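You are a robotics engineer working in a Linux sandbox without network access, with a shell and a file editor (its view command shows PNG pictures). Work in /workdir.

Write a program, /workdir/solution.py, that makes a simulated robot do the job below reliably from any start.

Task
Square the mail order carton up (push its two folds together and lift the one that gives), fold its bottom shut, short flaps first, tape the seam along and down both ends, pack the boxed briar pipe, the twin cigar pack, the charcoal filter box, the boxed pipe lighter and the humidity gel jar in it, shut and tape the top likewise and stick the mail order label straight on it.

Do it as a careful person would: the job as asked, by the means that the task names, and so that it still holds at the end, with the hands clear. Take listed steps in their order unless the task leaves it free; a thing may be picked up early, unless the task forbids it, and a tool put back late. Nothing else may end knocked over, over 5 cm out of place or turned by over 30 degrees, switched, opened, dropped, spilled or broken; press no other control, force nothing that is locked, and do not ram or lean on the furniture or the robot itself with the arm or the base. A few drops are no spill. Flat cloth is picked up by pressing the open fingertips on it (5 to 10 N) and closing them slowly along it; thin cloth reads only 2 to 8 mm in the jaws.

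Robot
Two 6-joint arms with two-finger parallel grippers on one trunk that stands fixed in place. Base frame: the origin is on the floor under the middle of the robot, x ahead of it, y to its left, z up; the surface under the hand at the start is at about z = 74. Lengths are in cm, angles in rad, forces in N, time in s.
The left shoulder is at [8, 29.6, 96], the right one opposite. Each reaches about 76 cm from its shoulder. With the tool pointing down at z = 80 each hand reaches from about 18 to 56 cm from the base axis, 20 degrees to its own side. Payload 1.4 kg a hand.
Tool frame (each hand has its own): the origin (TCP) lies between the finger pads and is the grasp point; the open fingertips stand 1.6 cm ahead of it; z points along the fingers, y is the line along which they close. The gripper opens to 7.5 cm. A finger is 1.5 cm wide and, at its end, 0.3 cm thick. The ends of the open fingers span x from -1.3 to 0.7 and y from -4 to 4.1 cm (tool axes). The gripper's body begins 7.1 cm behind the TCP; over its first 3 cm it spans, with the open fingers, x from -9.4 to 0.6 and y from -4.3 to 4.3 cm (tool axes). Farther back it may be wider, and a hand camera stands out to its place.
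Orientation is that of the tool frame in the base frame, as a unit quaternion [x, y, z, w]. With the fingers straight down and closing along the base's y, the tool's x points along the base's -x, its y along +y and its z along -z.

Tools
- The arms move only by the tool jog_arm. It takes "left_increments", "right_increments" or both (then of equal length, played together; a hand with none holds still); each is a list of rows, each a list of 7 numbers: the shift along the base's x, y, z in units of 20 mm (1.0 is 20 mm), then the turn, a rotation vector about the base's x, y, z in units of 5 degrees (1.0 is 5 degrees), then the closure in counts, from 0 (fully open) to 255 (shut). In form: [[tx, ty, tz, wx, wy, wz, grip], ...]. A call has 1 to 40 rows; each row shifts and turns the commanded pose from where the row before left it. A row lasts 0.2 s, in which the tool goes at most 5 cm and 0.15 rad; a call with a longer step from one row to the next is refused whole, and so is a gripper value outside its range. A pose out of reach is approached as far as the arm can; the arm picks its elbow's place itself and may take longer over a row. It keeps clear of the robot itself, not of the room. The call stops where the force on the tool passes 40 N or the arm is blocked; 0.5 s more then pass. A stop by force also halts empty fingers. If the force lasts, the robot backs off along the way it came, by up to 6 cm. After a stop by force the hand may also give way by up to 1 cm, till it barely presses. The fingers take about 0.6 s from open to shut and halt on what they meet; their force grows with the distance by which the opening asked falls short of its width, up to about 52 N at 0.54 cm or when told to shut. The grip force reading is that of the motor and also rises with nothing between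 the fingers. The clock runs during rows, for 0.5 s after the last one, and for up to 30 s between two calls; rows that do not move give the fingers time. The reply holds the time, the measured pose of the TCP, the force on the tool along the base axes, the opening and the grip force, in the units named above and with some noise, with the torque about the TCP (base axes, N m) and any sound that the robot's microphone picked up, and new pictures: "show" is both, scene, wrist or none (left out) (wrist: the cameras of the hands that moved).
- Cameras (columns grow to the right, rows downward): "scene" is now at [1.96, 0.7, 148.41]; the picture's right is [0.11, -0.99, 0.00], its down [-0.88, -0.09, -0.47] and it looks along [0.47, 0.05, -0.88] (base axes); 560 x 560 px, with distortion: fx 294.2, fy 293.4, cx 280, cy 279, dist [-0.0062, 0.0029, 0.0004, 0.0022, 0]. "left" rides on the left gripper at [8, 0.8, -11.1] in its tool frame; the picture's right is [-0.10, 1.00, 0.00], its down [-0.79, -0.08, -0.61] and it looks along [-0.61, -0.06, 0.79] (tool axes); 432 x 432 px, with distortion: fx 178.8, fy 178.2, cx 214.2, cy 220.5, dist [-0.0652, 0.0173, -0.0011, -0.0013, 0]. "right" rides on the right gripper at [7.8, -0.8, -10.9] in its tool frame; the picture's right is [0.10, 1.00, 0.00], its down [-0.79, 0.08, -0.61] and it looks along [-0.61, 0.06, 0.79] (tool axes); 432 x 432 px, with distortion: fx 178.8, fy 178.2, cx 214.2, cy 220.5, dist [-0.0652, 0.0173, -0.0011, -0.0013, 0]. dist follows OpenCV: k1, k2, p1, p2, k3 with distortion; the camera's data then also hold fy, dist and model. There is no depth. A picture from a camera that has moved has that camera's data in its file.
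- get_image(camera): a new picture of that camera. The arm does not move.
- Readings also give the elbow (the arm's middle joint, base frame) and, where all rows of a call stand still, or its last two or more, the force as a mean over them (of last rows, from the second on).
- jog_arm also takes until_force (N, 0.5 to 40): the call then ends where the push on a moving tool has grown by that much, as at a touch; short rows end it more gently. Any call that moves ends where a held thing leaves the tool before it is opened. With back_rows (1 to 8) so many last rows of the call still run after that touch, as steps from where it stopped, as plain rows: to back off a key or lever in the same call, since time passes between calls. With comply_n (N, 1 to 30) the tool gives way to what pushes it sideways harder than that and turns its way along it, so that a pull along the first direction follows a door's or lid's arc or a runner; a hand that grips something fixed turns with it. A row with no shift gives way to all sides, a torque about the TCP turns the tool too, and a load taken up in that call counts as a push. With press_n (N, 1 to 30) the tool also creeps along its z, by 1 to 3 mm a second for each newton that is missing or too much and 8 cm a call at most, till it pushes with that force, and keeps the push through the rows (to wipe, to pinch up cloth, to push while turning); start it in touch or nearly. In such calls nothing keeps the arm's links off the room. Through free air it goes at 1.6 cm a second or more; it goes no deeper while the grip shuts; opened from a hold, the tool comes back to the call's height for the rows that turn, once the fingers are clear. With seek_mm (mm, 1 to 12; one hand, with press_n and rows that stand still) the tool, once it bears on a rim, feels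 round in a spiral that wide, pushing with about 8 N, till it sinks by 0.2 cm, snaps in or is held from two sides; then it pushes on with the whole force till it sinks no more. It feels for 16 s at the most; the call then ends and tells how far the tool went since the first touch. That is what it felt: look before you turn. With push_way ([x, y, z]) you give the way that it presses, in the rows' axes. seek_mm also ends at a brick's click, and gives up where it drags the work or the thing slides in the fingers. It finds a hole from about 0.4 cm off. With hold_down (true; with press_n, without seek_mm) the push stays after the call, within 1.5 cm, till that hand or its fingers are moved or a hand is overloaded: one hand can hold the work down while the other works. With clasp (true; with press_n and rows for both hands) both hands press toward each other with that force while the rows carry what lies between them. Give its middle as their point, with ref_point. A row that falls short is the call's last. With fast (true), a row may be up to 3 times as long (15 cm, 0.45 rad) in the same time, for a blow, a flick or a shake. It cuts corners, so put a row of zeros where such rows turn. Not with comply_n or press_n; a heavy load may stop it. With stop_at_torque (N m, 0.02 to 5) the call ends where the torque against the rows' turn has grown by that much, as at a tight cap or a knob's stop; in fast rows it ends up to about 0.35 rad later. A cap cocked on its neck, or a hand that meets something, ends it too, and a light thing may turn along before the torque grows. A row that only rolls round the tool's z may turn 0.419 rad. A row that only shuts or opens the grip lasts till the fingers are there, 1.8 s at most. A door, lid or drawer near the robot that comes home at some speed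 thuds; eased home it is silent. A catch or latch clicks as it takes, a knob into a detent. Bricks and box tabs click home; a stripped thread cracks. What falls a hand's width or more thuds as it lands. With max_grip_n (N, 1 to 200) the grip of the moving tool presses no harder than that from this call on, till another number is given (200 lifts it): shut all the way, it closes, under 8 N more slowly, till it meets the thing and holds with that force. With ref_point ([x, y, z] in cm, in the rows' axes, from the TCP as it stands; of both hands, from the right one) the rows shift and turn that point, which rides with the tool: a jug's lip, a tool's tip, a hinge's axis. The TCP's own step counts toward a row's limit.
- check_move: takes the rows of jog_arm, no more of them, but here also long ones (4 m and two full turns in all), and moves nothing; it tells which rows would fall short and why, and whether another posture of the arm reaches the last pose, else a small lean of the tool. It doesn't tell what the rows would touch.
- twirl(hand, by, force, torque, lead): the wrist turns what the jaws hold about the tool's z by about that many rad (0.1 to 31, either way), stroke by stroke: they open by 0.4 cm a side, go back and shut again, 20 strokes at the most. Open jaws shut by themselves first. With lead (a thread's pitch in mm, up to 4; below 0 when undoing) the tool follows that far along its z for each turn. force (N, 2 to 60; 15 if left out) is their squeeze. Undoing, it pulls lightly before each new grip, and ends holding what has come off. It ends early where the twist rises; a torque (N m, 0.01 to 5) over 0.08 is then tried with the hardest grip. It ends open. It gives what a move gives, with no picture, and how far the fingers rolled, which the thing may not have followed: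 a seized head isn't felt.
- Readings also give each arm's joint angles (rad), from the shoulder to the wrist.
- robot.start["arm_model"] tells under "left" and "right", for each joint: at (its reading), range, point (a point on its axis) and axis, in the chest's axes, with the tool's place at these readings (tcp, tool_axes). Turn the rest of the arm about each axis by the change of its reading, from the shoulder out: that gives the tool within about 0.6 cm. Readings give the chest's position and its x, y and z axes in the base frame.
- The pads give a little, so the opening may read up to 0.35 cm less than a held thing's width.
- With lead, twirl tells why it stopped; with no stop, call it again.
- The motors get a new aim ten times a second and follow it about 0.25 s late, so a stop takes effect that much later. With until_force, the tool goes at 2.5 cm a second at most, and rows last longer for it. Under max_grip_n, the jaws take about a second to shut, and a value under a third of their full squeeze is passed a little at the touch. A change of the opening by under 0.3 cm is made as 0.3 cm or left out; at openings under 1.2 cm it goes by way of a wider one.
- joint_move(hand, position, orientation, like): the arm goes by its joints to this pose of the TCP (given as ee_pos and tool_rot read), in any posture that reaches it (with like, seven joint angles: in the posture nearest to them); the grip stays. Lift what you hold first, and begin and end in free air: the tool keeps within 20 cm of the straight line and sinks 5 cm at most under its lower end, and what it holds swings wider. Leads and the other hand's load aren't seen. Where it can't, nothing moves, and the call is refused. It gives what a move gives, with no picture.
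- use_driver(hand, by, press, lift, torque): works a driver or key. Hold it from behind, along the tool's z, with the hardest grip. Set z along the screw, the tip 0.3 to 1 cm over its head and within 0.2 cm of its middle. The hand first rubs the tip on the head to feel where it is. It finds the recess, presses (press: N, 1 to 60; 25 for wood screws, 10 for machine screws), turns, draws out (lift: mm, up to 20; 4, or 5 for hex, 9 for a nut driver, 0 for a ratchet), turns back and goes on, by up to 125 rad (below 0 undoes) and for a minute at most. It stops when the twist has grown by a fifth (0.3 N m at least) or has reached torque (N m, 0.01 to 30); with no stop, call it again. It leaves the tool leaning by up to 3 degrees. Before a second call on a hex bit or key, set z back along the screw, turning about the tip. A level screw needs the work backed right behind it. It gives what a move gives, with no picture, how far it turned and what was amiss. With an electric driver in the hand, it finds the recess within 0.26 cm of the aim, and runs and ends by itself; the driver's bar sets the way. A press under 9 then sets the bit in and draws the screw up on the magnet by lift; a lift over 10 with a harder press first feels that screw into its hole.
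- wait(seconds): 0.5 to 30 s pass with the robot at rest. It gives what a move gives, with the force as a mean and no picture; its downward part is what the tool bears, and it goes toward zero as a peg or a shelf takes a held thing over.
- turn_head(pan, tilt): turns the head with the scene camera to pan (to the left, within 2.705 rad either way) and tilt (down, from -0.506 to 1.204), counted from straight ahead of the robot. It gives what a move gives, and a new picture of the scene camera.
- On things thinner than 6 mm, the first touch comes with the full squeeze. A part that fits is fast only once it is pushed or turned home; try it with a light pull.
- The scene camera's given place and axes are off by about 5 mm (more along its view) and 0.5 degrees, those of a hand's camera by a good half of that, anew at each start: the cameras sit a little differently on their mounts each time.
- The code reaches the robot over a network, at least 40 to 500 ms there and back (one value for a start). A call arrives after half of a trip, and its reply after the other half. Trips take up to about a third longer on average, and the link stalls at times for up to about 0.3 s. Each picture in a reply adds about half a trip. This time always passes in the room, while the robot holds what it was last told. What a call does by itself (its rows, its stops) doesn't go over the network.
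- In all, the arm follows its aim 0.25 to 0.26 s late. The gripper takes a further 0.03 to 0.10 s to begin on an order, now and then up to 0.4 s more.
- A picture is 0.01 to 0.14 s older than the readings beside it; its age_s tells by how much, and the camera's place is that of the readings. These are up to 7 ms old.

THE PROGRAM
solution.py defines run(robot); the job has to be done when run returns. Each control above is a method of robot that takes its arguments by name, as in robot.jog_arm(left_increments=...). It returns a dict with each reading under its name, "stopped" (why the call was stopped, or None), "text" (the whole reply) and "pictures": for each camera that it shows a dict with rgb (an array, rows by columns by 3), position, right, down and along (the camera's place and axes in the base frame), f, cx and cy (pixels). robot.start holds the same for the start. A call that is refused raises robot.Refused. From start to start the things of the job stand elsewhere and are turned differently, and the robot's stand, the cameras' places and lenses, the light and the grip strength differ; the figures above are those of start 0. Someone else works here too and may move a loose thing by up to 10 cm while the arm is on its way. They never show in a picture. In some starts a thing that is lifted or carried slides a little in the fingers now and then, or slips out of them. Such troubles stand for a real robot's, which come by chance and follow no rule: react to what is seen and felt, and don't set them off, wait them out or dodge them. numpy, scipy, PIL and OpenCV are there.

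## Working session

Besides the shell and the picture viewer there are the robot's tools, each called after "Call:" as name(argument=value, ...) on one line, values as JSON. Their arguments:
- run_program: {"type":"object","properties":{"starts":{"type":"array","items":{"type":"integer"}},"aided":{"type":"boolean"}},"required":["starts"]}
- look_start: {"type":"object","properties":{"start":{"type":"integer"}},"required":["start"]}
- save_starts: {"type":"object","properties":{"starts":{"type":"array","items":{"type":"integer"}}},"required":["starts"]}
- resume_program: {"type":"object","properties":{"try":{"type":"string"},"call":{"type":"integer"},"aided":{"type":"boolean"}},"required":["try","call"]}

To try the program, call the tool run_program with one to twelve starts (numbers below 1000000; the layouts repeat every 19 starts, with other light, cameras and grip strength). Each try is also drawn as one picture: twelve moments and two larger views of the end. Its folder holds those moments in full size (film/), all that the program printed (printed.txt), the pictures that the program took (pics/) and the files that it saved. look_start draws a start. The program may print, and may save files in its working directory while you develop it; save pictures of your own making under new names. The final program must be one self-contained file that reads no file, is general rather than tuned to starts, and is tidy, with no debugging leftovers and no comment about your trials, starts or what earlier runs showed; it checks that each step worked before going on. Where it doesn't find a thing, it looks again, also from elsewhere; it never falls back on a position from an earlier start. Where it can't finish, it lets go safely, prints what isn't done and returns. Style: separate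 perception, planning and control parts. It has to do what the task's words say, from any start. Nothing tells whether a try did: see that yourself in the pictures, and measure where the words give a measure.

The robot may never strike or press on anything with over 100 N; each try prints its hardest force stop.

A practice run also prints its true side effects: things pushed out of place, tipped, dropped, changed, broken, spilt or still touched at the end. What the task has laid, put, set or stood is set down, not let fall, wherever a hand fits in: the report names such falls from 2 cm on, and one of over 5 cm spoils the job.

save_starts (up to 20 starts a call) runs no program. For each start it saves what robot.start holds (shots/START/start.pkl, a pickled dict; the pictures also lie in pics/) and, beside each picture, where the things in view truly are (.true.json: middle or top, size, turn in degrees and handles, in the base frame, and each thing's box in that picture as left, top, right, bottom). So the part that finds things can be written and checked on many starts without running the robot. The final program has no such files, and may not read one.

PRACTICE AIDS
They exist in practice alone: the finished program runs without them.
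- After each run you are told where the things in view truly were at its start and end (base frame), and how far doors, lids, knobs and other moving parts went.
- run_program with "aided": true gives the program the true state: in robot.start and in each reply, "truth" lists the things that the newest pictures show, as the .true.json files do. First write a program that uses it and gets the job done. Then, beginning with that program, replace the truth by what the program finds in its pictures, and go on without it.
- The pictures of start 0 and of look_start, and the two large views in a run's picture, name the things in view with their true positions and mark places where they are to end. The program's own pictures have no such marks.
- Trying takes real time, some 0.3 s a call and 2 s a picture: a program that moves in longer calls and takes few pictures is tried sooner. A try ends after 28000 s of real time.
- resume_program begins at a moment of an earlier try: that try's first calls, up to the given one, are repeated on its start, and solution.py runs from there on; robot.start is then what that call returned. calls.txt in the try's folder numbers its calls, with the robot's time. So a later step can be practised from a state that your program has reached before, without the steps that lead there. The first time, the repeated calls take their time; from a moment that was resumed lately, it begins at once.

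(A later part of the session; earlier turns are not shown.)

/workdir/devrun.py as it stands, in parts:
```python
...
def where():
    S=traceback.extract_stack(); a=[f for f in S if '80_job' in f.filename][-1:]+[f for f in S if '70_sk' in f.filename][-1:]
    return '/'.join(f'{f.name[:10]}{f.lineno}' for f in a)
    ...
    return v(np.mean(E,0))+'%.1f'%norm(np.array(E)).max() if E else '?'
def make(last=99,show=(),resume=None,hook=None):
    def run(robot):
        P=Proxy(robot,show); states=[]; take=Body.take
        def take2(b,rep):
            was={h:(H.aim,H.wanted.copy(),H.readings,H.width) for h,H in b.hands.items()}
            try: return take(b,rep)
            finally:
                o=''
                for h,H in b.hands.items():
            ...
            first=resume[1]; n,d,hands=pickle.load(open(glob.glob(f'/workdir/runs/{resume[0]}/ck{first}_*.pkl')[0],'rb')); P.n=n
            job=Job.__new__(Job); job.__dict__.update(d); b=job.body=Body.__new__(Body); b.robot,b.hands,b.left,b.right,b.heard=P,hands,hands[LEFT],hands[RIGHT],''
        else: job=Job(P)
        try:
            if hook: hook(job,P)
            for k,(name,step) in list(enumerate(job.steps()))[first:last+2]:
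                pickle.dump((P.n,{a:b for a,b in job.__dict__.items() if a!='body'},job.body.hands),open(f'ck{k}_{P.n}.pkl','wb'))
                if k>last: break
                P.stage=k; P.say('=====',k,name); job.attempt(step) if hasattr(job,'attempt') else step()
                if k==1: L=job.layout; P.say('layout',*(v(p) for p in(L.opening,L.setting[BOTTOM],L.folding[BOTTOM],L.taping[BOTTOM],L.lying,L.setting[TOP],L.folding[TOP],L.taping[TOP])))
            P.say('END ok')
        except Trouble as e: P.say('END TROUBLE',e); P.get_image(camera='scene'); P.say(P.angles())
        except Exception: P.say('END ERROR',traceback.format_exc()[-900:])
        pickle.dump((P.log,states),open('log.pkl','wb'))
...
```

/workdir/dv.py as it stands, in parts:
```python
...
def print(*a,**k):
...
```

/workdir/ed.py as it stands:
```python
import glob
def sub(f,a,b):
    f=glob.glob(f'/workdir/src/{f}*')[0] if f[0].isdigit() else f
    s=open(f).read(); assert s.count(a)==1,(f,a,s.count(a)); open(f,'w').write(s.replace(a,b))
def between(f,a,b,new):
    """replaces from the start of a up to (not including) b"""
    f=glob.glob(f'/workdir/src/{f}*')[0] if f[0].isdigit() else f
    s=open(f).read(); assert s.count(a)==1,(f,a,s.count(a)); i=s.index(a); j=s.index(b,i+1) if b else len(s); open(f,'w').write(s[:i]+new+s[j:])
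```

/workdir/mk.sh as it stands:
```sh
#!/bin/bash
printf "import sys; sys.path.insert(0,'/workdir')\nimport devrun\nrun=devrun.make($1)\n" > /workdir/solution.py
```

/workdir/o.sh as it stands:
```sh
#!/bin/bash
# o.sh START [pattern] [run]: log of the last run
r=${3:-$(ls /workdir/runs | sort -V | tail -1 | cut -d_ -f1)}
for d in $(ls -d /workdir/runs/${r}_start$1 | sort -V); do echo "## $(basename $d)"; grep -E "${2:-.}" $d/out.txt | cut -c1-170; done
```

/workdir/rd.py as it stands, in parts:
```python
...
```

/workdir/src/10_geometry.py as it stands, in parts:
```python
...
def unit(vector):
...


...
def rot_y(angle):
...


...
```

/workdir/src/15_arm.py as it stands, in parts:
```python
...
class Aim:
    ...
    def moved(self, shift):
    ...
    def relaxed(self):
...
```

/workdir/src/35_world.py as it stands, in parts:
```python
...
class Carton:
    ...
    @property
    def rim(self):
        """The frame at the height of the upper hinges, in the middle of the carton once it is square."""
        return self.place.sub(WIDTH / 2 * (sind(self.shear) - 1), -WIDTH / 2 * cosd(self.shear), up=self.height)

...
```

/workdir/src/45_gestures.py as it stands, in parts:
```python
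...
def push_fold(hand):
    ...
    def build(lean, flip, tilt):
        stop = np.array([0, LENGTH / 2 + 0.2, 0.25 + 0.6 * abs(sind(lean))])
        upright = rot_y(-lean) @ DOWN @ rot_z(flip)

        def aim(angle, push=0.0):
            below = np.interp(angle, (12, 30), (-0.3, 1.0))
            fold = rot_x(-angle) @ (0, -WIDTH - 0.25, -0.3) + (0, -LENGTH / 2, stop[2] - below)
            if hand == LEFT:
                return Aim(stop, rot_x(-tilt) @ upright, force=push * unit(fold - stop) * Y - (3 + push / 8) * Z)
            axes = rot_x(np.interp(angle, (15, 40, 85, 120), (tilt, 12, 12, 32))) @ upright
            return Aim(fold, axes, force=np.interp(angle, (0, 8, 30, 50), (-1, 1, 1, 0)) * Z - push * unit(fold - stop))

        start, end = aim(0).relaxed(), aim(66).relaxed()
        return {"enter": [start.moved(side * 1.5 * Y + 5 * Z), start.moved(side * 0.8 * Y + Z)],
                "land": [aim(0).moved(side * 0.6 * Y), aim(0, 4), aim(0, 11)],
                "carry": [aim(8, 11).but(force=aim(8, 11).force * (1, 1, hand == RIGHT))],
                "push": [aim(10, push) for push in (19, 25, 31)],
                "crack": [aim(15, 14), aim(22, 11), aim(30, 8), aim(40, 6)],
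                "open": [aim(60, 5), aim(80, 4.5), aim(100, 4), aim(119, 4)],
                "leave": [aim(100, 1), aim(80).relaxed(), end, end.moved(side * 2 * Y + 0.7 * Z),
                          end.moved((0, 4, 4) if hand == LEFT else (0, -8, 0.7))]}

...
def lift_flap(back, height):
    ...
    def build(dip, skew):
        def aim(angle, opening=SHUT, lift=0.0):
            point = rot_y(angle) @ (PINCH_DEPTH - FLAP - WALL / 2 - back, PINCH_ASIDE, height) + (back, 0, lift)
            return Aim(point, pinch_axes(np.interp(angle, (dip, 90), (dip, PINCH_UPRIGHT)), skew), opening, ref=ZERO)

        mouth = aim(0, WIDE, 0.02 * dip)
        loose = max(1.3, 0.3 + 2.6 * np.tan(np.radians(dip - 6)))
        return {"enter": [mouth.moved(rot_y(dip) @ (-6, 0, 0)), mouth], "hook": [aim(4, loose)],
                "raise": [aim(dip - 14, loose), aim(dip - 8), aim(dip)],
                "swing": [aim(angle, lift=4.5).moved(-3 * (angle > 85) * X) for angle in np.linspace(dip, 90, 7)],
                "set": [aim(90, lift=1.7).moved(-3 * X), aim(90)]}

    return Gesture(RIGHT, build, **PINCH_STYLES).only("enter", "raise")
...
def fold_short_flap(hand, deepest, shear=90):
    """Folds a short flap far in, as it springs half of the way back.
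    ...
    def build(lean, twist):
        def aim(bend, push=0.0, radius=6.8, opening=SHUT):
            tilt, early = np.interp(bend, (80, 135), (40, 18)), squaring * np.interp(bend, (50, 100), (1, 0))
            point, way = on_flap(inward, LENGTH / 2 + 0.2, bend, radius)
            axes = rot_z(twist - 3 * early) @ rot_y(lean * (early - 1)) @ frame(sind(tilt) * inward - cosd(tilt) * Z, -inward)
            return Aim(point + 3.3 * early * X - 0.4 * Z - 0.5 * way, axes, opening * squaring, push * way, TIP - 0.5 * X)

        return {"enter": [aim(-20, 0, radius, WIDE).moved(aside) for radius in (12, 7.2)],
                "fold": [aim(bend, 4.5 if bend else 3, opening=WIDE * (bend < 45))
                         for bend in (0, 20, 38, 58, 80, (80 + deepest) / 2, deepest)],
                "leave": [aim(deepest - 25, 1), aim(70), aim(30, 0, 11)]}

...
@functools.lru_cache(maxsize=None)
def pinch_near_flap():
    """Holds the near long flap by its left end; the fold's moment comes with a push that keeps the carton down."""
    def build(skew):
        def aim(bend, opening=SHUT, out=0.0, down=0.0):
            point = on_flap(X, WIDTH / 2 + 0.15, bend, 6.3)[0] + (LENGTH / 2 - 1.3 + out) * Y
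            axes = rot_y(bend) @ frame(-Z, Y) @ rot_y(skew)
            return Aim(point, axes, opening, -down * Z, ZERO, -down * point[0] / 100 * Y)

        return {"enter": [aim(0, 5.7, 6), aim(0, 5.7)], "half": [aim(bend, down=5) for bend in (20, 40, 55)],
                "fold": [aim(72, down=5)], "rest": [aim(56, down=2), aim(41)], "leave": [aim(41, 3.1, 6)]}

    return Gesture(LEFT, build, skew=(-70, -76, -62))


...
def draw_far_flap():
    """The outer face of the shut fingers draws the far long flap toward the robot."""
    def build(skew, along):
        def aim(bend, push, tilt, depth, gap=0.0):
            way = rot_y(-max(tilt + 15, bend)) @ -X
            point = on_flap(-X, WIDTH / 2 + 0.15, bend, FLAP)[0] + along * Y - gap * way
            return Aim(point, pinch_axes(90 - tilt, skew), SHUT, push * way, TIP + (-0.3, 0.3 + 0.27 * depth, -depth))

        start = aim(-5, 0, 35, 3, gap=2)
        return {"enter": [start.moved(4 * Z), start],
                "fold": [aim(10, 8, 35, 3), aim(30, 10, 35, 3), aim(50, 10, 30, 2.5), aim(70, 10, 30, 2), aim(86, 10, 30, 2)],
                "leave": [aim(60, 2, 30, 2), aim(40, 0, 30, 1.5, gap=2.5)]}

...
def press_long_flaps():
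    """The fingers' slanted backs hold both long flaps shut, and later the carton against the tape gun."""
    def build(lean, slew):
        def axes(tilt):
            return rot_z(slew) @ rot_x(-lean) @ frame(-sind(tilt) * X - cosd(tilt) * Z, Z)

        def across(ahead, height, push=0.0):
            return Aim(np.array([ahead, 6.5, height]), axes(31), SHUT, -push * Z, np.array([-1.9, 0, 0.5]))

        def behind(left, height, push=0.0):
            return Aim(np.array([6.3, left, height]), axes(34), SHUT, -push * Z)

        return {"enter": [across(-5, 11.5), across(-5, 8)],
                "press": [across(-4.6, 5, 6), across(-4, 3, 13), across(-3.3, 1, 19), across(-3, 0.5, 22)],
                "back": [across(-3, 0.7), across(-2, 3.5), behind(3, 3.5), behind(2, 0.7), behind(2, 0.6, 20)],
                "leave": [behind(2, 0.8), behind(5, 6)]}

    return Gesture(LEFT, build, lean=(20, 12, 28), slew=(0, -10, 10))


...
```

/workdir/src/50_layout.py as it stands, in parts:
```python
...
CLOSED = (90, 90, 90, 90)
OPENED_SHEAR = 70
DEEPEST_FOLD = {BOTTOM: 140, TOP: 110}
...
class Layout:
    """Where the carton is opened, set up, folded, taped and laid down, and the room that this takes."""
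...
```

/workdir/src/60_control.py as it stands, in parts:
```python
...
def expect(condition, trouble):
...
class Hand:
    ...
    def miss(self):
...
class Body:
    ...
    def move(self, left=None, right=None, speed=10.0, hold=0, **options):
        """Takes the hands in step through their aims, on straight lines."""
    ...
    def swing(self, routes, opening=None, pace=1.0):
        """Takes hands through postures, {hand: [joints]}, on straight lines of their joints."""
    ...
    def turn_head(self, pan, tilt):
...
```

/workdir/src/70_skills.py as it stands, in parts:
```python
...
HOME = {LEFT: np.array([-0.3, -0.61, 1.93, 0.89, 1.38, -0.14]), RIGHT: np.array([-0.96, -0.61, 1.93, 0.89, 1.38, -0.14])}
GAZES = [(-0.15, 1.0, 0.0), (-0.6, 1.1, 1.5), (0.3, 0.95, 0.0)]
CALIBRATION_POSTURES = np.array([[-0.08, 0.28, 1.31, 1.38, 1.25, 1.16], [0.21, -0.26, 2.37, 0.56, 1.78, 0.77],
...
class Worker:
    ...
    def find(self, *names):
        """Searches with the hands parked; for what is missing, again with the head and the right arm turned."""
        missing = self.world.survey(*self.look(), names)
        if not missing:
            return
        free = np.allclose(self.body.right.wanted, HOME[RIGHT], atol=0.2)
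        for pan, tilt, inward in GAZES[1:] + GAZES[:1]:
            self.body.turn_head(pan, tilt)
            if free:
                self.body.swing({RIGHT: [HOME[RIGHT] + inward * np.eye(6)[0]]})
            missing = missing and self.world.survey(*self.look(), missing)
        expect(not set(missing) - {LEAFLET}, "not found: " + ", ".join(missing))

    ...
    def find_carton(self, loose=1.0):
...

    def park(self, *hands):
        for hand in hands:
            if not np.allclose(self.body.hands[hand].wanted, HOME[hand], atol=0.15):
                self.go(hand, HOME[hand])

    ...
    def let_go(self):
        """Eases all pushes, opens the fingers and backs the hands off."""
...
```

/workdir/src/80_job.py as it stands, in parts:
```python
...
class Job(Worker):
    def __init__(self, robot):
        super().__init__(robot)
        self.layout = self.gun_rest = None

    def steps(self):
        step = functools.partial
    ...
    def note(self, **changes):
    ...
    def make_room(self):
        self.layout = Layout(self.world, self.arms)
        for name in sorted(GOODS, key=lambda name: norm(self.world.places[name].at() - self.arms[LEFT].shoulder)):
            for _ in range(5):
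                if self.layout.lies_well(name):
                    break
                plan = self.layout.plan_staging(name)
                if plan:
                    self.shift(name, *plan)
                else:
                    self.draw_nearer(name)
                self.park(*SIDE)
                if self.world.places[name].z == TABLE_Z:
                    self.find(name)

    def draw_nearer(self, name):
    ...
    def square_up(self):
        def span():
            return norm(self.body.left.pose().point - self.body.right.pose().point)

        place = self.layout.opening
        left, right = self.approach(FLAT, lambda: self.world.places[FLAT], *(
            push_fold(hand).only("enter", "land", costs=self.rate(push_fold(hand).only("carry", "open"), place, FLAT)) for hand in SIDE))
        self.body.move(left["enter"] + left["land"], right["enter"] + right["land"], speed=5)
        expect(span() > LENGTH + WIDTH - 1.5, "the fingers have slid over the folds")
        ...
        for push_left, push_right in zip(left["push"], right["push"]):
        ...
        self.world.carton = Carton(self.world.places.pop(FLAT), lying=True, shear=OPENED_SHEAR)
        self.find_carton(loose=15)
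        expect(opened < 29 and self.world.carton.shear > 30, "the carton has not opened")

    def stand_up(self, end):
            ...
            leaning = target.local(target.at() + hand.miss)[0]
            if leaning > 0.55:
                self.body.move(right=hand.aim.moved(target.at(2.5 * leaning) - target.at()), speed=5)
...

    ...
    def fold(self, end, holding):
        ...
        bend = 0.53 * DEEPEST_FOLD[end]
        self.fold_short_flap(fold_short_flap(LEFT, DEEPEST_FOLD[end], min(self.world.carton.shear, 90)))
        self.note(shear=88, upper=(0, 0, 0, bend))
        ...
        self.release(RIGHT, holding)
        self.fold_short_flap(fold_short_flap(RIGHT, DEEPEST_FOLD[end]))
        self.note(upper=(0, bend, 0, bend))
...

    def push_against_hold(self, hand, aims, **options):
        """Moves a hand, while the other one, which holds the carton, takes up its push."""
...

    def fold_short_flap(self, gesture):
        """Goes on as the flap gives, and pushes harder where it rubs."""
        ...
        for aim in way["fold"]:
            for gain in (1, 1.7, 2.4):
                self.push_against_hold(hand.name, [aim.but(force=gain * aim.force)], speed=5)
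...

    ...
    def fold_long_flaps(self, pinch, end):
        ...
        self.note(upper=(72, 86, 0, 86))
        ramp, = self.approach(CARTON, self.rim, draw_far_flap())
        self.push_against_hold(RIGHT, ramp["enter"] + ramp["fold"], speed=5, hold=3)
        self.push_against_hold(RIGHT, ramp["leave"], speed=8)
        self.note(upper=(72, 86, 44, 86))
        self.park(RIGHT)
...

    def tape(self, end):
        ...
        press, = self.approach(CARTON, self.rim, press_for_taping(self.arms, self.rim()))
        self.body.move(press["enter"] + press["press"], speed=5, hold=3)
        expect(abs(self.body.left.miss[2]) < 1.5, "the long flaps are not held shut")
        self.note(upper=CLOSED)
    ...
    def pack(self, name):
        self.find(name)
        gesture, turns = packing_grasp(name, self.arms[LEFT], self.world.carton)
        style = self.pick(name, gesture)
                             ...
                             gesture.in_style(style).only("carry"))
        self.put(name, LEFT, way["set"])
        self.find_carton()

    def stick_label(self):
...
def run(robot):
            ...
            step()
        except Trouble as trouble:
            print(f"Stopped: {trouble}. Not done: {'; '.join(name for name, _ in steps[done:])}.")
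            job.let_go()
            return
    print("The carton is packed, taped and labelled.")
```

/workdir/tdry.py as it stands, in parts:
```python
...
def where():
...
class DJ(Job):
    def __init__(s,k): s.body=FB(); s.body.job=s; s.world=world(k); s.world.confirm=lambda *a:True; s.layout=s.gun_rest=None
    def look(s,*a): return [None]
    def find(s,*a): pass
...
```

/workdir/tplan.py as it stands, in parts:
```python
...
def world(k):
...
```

```bash
cd /workdir && for s in 13 11 9; do ./o.sh $s | grep -A4 'plan fold_long_170' | tail -3; done; ./o.sh 9 | sed -n '/===== 7/,/===== 8/p' | grep -vE 'plan'; ./o.sh 9 | sed -n '/===== 5/,/===== 6/p' | grep -vE 'plan'; python3 tq.py 13 '[113]' 34,-0.9,18.7,92.7 lr '(front|back|right) bottom'; python3 m.py 170,170,400,370 2 3 13:112,113 9:292
```

```text
113 push_again138 L(-0.4,0.1,-0.5) R(2.0,1.1,2.4) rb89 fb62  
114 push_again138 R(0.0,0.0,-0.1) fb32  
116 fold_long_175 L(-0.1,-0.0,-0.1) nb41  
100 push_again138 L(-0.5,0.2,-0.4) R(2.5,1.4,2.5) rb89 fb56  
101 push_again138 L(-0.9,0.2,-0.4) R(-0.1,0.1,-0.1) fb28  
103 fold_long_175 L(-0.1,0.1,-0.1) nb40  
115 push_again138 L(-0.3,0.1,-0.4) R(2.1,1.1,2.3) fb64  
116 push_again138 R(0.2,0.0,-0.2) fb34  
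118 fold_long_175 L(-0.0,-0.1,-0.1) nb41  
215 ===== 7 pack the pipe box
216   SURVEY missing ['pipe box'] pip(-0.4,-1.3,15.0)
218 pack227/find41 R(-0.1,-0.2,0.0)  
219   SURVEY missing ['pipe box'] pip(-0.4,-1.3,15.0)
221 pack227/find41 R(-0.0,-0.2,0.1)  
224 pack227/find41  
227   CONFIRM pipe box 0 (44.9,50.7,-29.5) pip(-8.4,1.7,0.5)
232   CONFIRM pipe box 1 (53.5,49.1,-29.3) pip(0.2,0.1,0.7)
233 pack229/pick126 L(0.2,0.0,0.2)  
234 pack229/pick127  
235 pack229/pick128 L(-0.3,-0.1,-0.5)w4.77  
236 pack229/pick133 L(-0.2,-0.0,-0.6)  
238   SEE 1 (32.7,-0.7,15.3) s92 [ 2  2 -1  0] err (0.1,-0.1,-0.2)0.4 > (0.0,-0.0,-0.2)0.4
239 pack232/put146 L(0.1,-0.2,0.2)  
240 pack232/put147 L(-0.1,0.1,-0.2)  
241 pack232/put148 L(-0.2,-0.1,0.2)  
242 pack232/put150  
243 pack232/put151 L(-0.2,0.0,0.0)w5.68  
244 pack232/put152 L(0.1,-0.0,0.2)  
246   SEE 1 (32.6,-0.7,15.0) s92 [-1  1  0  0] err (0.2,0.0,-0.3)0.4 > (0.1,-0.0,-0.3)0.4
246 ===== 8 pack the gel jar
176 ===== 5 turn the carton over
179   SEE 1 (37.1,-12.0,40.5) s88 [90 90 89 90] err (-0.1,0.1,0.1)0.2 > (-0.2,0.3,0.1)0.4
180 turn_over217 L(0.6,-0.4,0.5) R(-0.4,0.3,-0.2)  
181 turn_over219 L(0.4,-0.3,0.3) R(-0.4,0.6,0.7)  
182 turn_over220 L(0.1,-0.1,0.1) R(-0.1,-0.0,-0.2)  
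185   SEE 1 (39.9,-4.3,29.6) s92 [ 1  1 -1  0] err (0.3,-0.1,0.0)0.4 > (0.0,-0.0,0.0)0.1
187   SEE 1 (39.9,-4.4,29.6) s92 [ 1  1 -3  0] err (0.0,-0.0,0.0)0.1 > (0.0,-0.0,0.0)0.1
188 stand_up80 R(0.1,-0.1,-0.4)  
189 stand_up81 R(0.3,0.1,0.2)w2.05  
190 stand_up82 R(-0.2,-0.1,-0.4)w0.26 ft7  
191 stand_up88 R(-0.2,-0.2,-0.6) ft-2  
192 stand_up90 R(-0.6,-0.2,0.4)  
193   SEE 1 (32.8,-0.7,15.4) s92 [ 3  0 -3  0] err (1.3,0.4,-0.3)1.5 > (0.0,-0.0,-0.3)0.7
194 release101 R(-0.3,-0.1,0.4)w3.96  
195 release102 R(0.0,0.0,-0.2)  
197   SEE 1 (32.6,-0.7,15.0) s92 [0 1 0 0] err (0.2,-0.0,-0.3)0.4 > (0.1,-0.0,-0.3)0.4
197 ===== 6 pack the cigar pack
113 l tip [-3.5  9.6  1.3] y [ 0.29  0.   -0.96] z [-0.33 -0.94 -0.1 ] q [ 0.23  0.18  2.62 -0.67  0.29  0.82] F [-1. -1.  3.]
113 r tip [ 4.2 -5.2  1.9] y [-0.8   0.03 -0.6 ] z [ 0.6  0.  -0.8] q [ 0.9   0.12  1.95  0.45  1.87 -1.14] F [ 1.  0. 14.]
     back bottom flap [ 4.5 -0.4  2. ] 61.9 None
     right bottom flap [-0.3 -8.3 -0.3] 89.1 None
     front bottom flap [-4.8  0.4  1.2] 73.6 None
(400, 1380, 3)
```

View /workdir/v/a.png

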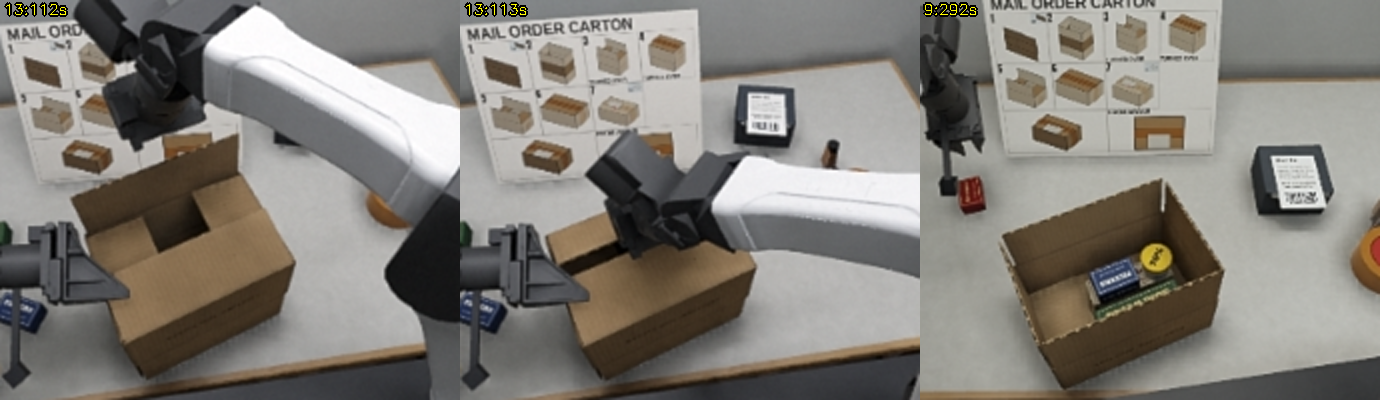

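```bash
cd /workdir && cat > e.py <<'E'
from ed import *
sub('45','aim(100, 4), aim(119, 4)]','aim(95, 4), aim(108, 3.5)]')
sub('45','"leave": [aim(100, 1), aim(80).relaxed(), end','"leave": [aim(90, 1), aim(78).relaxed(), end')
sub('50','OPENED_SHEAR = 70','OPENED_SHEAR = 58')
sub('45','''            point = rot_y(angle) @ (PINCH_DEPTH - FLAP''','''            point = rot_y(angle) @ (PINCH_DEPTH + 0.8 * (angle <= dip) - FLAP''')
sub('45','''aim(angle, lift=4.5).moved(-3 * (angle > 85) * X) for''','''aim(angle, lift=4.5) for''')
sub('45',''',
                "set": [aim(90, lift=1.7).moved(-3 * X), aim(90)]}''',''', "set": [aim(90, lift=2).moved(-X), aim(90)]}''')
sub('45','def aim(bend, push=0.0, radius=6.8, opening=SHUT):','def aim(bend, push=0.0, radius=7.1, opening=SHUT):')
sub('45','point + 3.3 * early * X','point + 3.5 * early * X')
sub('45','aim(bend, 4.5 if bend else 3, opening','aim(bend, 4.0 if bend else 3.0, opening')
sub('45','''[aim(10, 8, 35, 3), aim(30, 10, 35, 3), aim(50, 10, 30, 2.5), aim(70, 10, 30, 2), aim(86, 10, 30, 2)],
                "leave": [aim(60, 2, 30, 2),''','''[aim(10, 7, 35, 2.6), aim(28, 9, 35, 2), *(aim(bend, 9, 30, 1.4) for bend in (45, 60, 73, 86))],
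                "leave": [aim(60, 2, 30, 1.4),''')
sub('45','way = rot_y(-max(tilt + 15, bend)) @ -X','way = rot_y(-max(tilt + 10, bend - 12)) @ -X')
between('45','        def across(ahead','        def behind(left','''        def across(ahead, left, height, push=0.0):
            tilt = np.interp(height, (2, 5), (31, 40))
            return Aim(np.array([ahead, left, height]), axes(tilt), SHUT, -push * Z, np.array([-1.9, 0, 0.5]))

''')
between('45','        return {"enter": [across(-5','                "leave": [behind(2, 0.8)','''        return {"enter": [across(-3.6, 2, 11.5), across(-3.6, 2, 8)],
                "press": [across(-3.8, 4, 5.3, 6), across(-4, 5.7, 3.2, 13), across(-3.3, 6.5, 1, 18), across(-2.6, 6.5, 0.5, 20)],
                "back": [across(-2.6, 6.5, 0.7), across(-2, 6.5, 3.5), behind(3, 3.5), behind(2, 0.7), behind(2, 0.6, 20)],
''')
sub('45','''and later the carton against the tape gun."""''','''and later the carton against the tape gun.

    They slide along the seam as they sink, so that the flaps' edges do not catch on them.
    """''')
sub('80','''            if leaning > 0.55:''','''            if abs(leaning) > 0.35:''')
sub('80','''    def fold_short_flap(self, gesture):''','''    def fold_flap(self, gesture):''')
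sub('80','self.fold_short_flap(fold_short_flap(LEFT','self.fold_flap(fold_short_flap(LEFT')
sub('80','self.fold_short_flap(fold_short_flap(RIGHT','self.fold_flap(fold_short_flap(RIGHT')
between('80','            for gain in (1, 1.7, 2.4):','    def pinch_near_flap','''            for more in (0, 3, 6):
                self.push_against_hold(hand.name, [aim.but(force=aim.force + more * unit(aim.force))], speed=5)
                lag = (holder.miss * (1, 1, 0) - hand.miss) @ unit(aim.force)
                if lag < 1.2:
                    break
            if lag > 3:
                break
        self.push_against_hold(hand.name, way["leave"] if lag < 3 else way["leave"][-1:])
        expect(lag < 2, "a flap did not fold")

''')
between('80','        ramp, = self.approach','        self.note(upper=(72, 86, 44, 86))','''        self.fold_flap(draw_far_flap())
''')
sub('80','''        self.body.move(press["enter"] + press["press"], speed=5, hold=3)
''','''        self.body.move(press["enter"], speed=6)
        for aim in press["press"]:
            self.body.move(aim, speed=3)
            if self.body.left.miss[2] > 1.2:
                self.body.move([aim.moved(press.place.at(left=slide) - press.place.at()) for slide in (2.5, -2.5, 0)], speed=4)
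''')
sub('80','''        self.find(name)
        gesture, turns =''','''        gesture, turns =''')
sub('80','''        self.layout = Layout(self.world, self.arms)
''','''        self.layout = self.layout or Layout(self.world, self.arms)
''')
sub('80','''    def rim(self):''','''    def attempt(self, step):
        """Tries a step up to three times; after trouble it lets go and looks what is where."""
        for last in (False, False, True):
            try:
                return step()
            except Trouble as trouble:
                print(f"Trouble: {trouble}.")
                self.let_go()
                if last:
                    raise
                self.find(*(name for name in SHAPES if name not in self.world.places and name not in self.used))

    def rim(self):''')
sub('80','''        self.layout = self.gun_rest = None
''','''        self.layout = self.gun_rest = None
        self.used = set()
''')
sub('80','''        self.find_carton(loose=15)
''','''        self.used.add(FLAT)
        self.find_carton(loose=15)
''')
sub('80','''        self.put(name, LEFT, way["set"])
''','''        self.put(name, LEFT, way["set"])
        self.used.add(name)
''')
sub('80','''            step()
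        except Trouble as trouble:
            print(f"Stopped: {trouble}. Not done: {'; '.join(name for name, _ in steps[done:])}.")
            job.let_go()
''','''            job.attempt(step)
        except Trouble as trouble:
            print(f"Stopped: {trouble}. Not done: {'; '.join(name for name, _ in steps[done:])}.")
''')
between('70','        free = np.allclose(self.body.right.wanted','            missing = missing and','''        parked = [hand for hand in SIDE if self.is_parked(hand)]
        for pan, tilt, turns in GAZES[1:] + GAZES[:1]:
            self.body.turn_head(pan, tilt)
            if parked:
                self.body.swing({hand: [HOME[hand] + turns.get(hand, 0) * np.eye(6)[0]] for hand in parked})
''')
sub('70','GAZES = [(-0.15, 1.0, 0.0), (-0.6, 1.1, 1.5), (0.3, 0.95, 0.0)]','GAZES = [(-0.15, 1.0, {}), (-0.6, 1.1, {RIGHT: 1.5}), (0.3, 0.95, {LEFT: -0.66})]')
sub('70','the head and the right arm turned','the head and the arms turned')
sub('70','''    def park(self, *hands):
        for hand in hands:
            if not np.allclose(self.body.hands[hand].wanted, HOME[hand], atol=0.15):
''','''    def is_parked(self, hand):
        return np.allclose(self.body.hands[hand].wanted, HOME[hand], atol=0.15)

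    def park(self, *hands):
        for hand in hands:
            if not self.is_parked(hand):
''')
sub('tdry.py','s.layout=s.gun_rest=None','s.layout=s.gun_rest=None; s.used=set()')
sub('devrun.py',"job.attempt(step) if hasattr(job,'attempt') else step()","job.attempt(step) if k not in once else step()")
sub('devrun.py',"hook=None):","hook=None,once=()):")
sub('devrun.py',"a=[f for f in S if '80_job' in f.filename][-1:]","a=[f for f in S if '80_job' in f.filename and f.name!='push_against_hold'][-1:]")
E
python3 e.py; export OMP_NUM_THREADS=1; timeout 570 python3 tdry.py '[0,7]'; ./mk.sh "last=14,show=(11,12,13),once=(2,3,4,5,11,12,13)"
```

```text
0 34s (42,0,-5) (34,-12,0) (34,-12,15) (38,-12,50) (40,-4,30) (34,-2,25) (42,-12,15) (44,-14,45) fL pL tR tape204l=1.2 tape204l=1.3
7 35s (48,-4,-5) (38,-12,0) (38,-14,10) (42,-8,55) (44,-6,20) (36,-4,5) (42,-12,15) (48,-8,55) fL pL lL tR tape204l=1.2 tape204l=1.2
```

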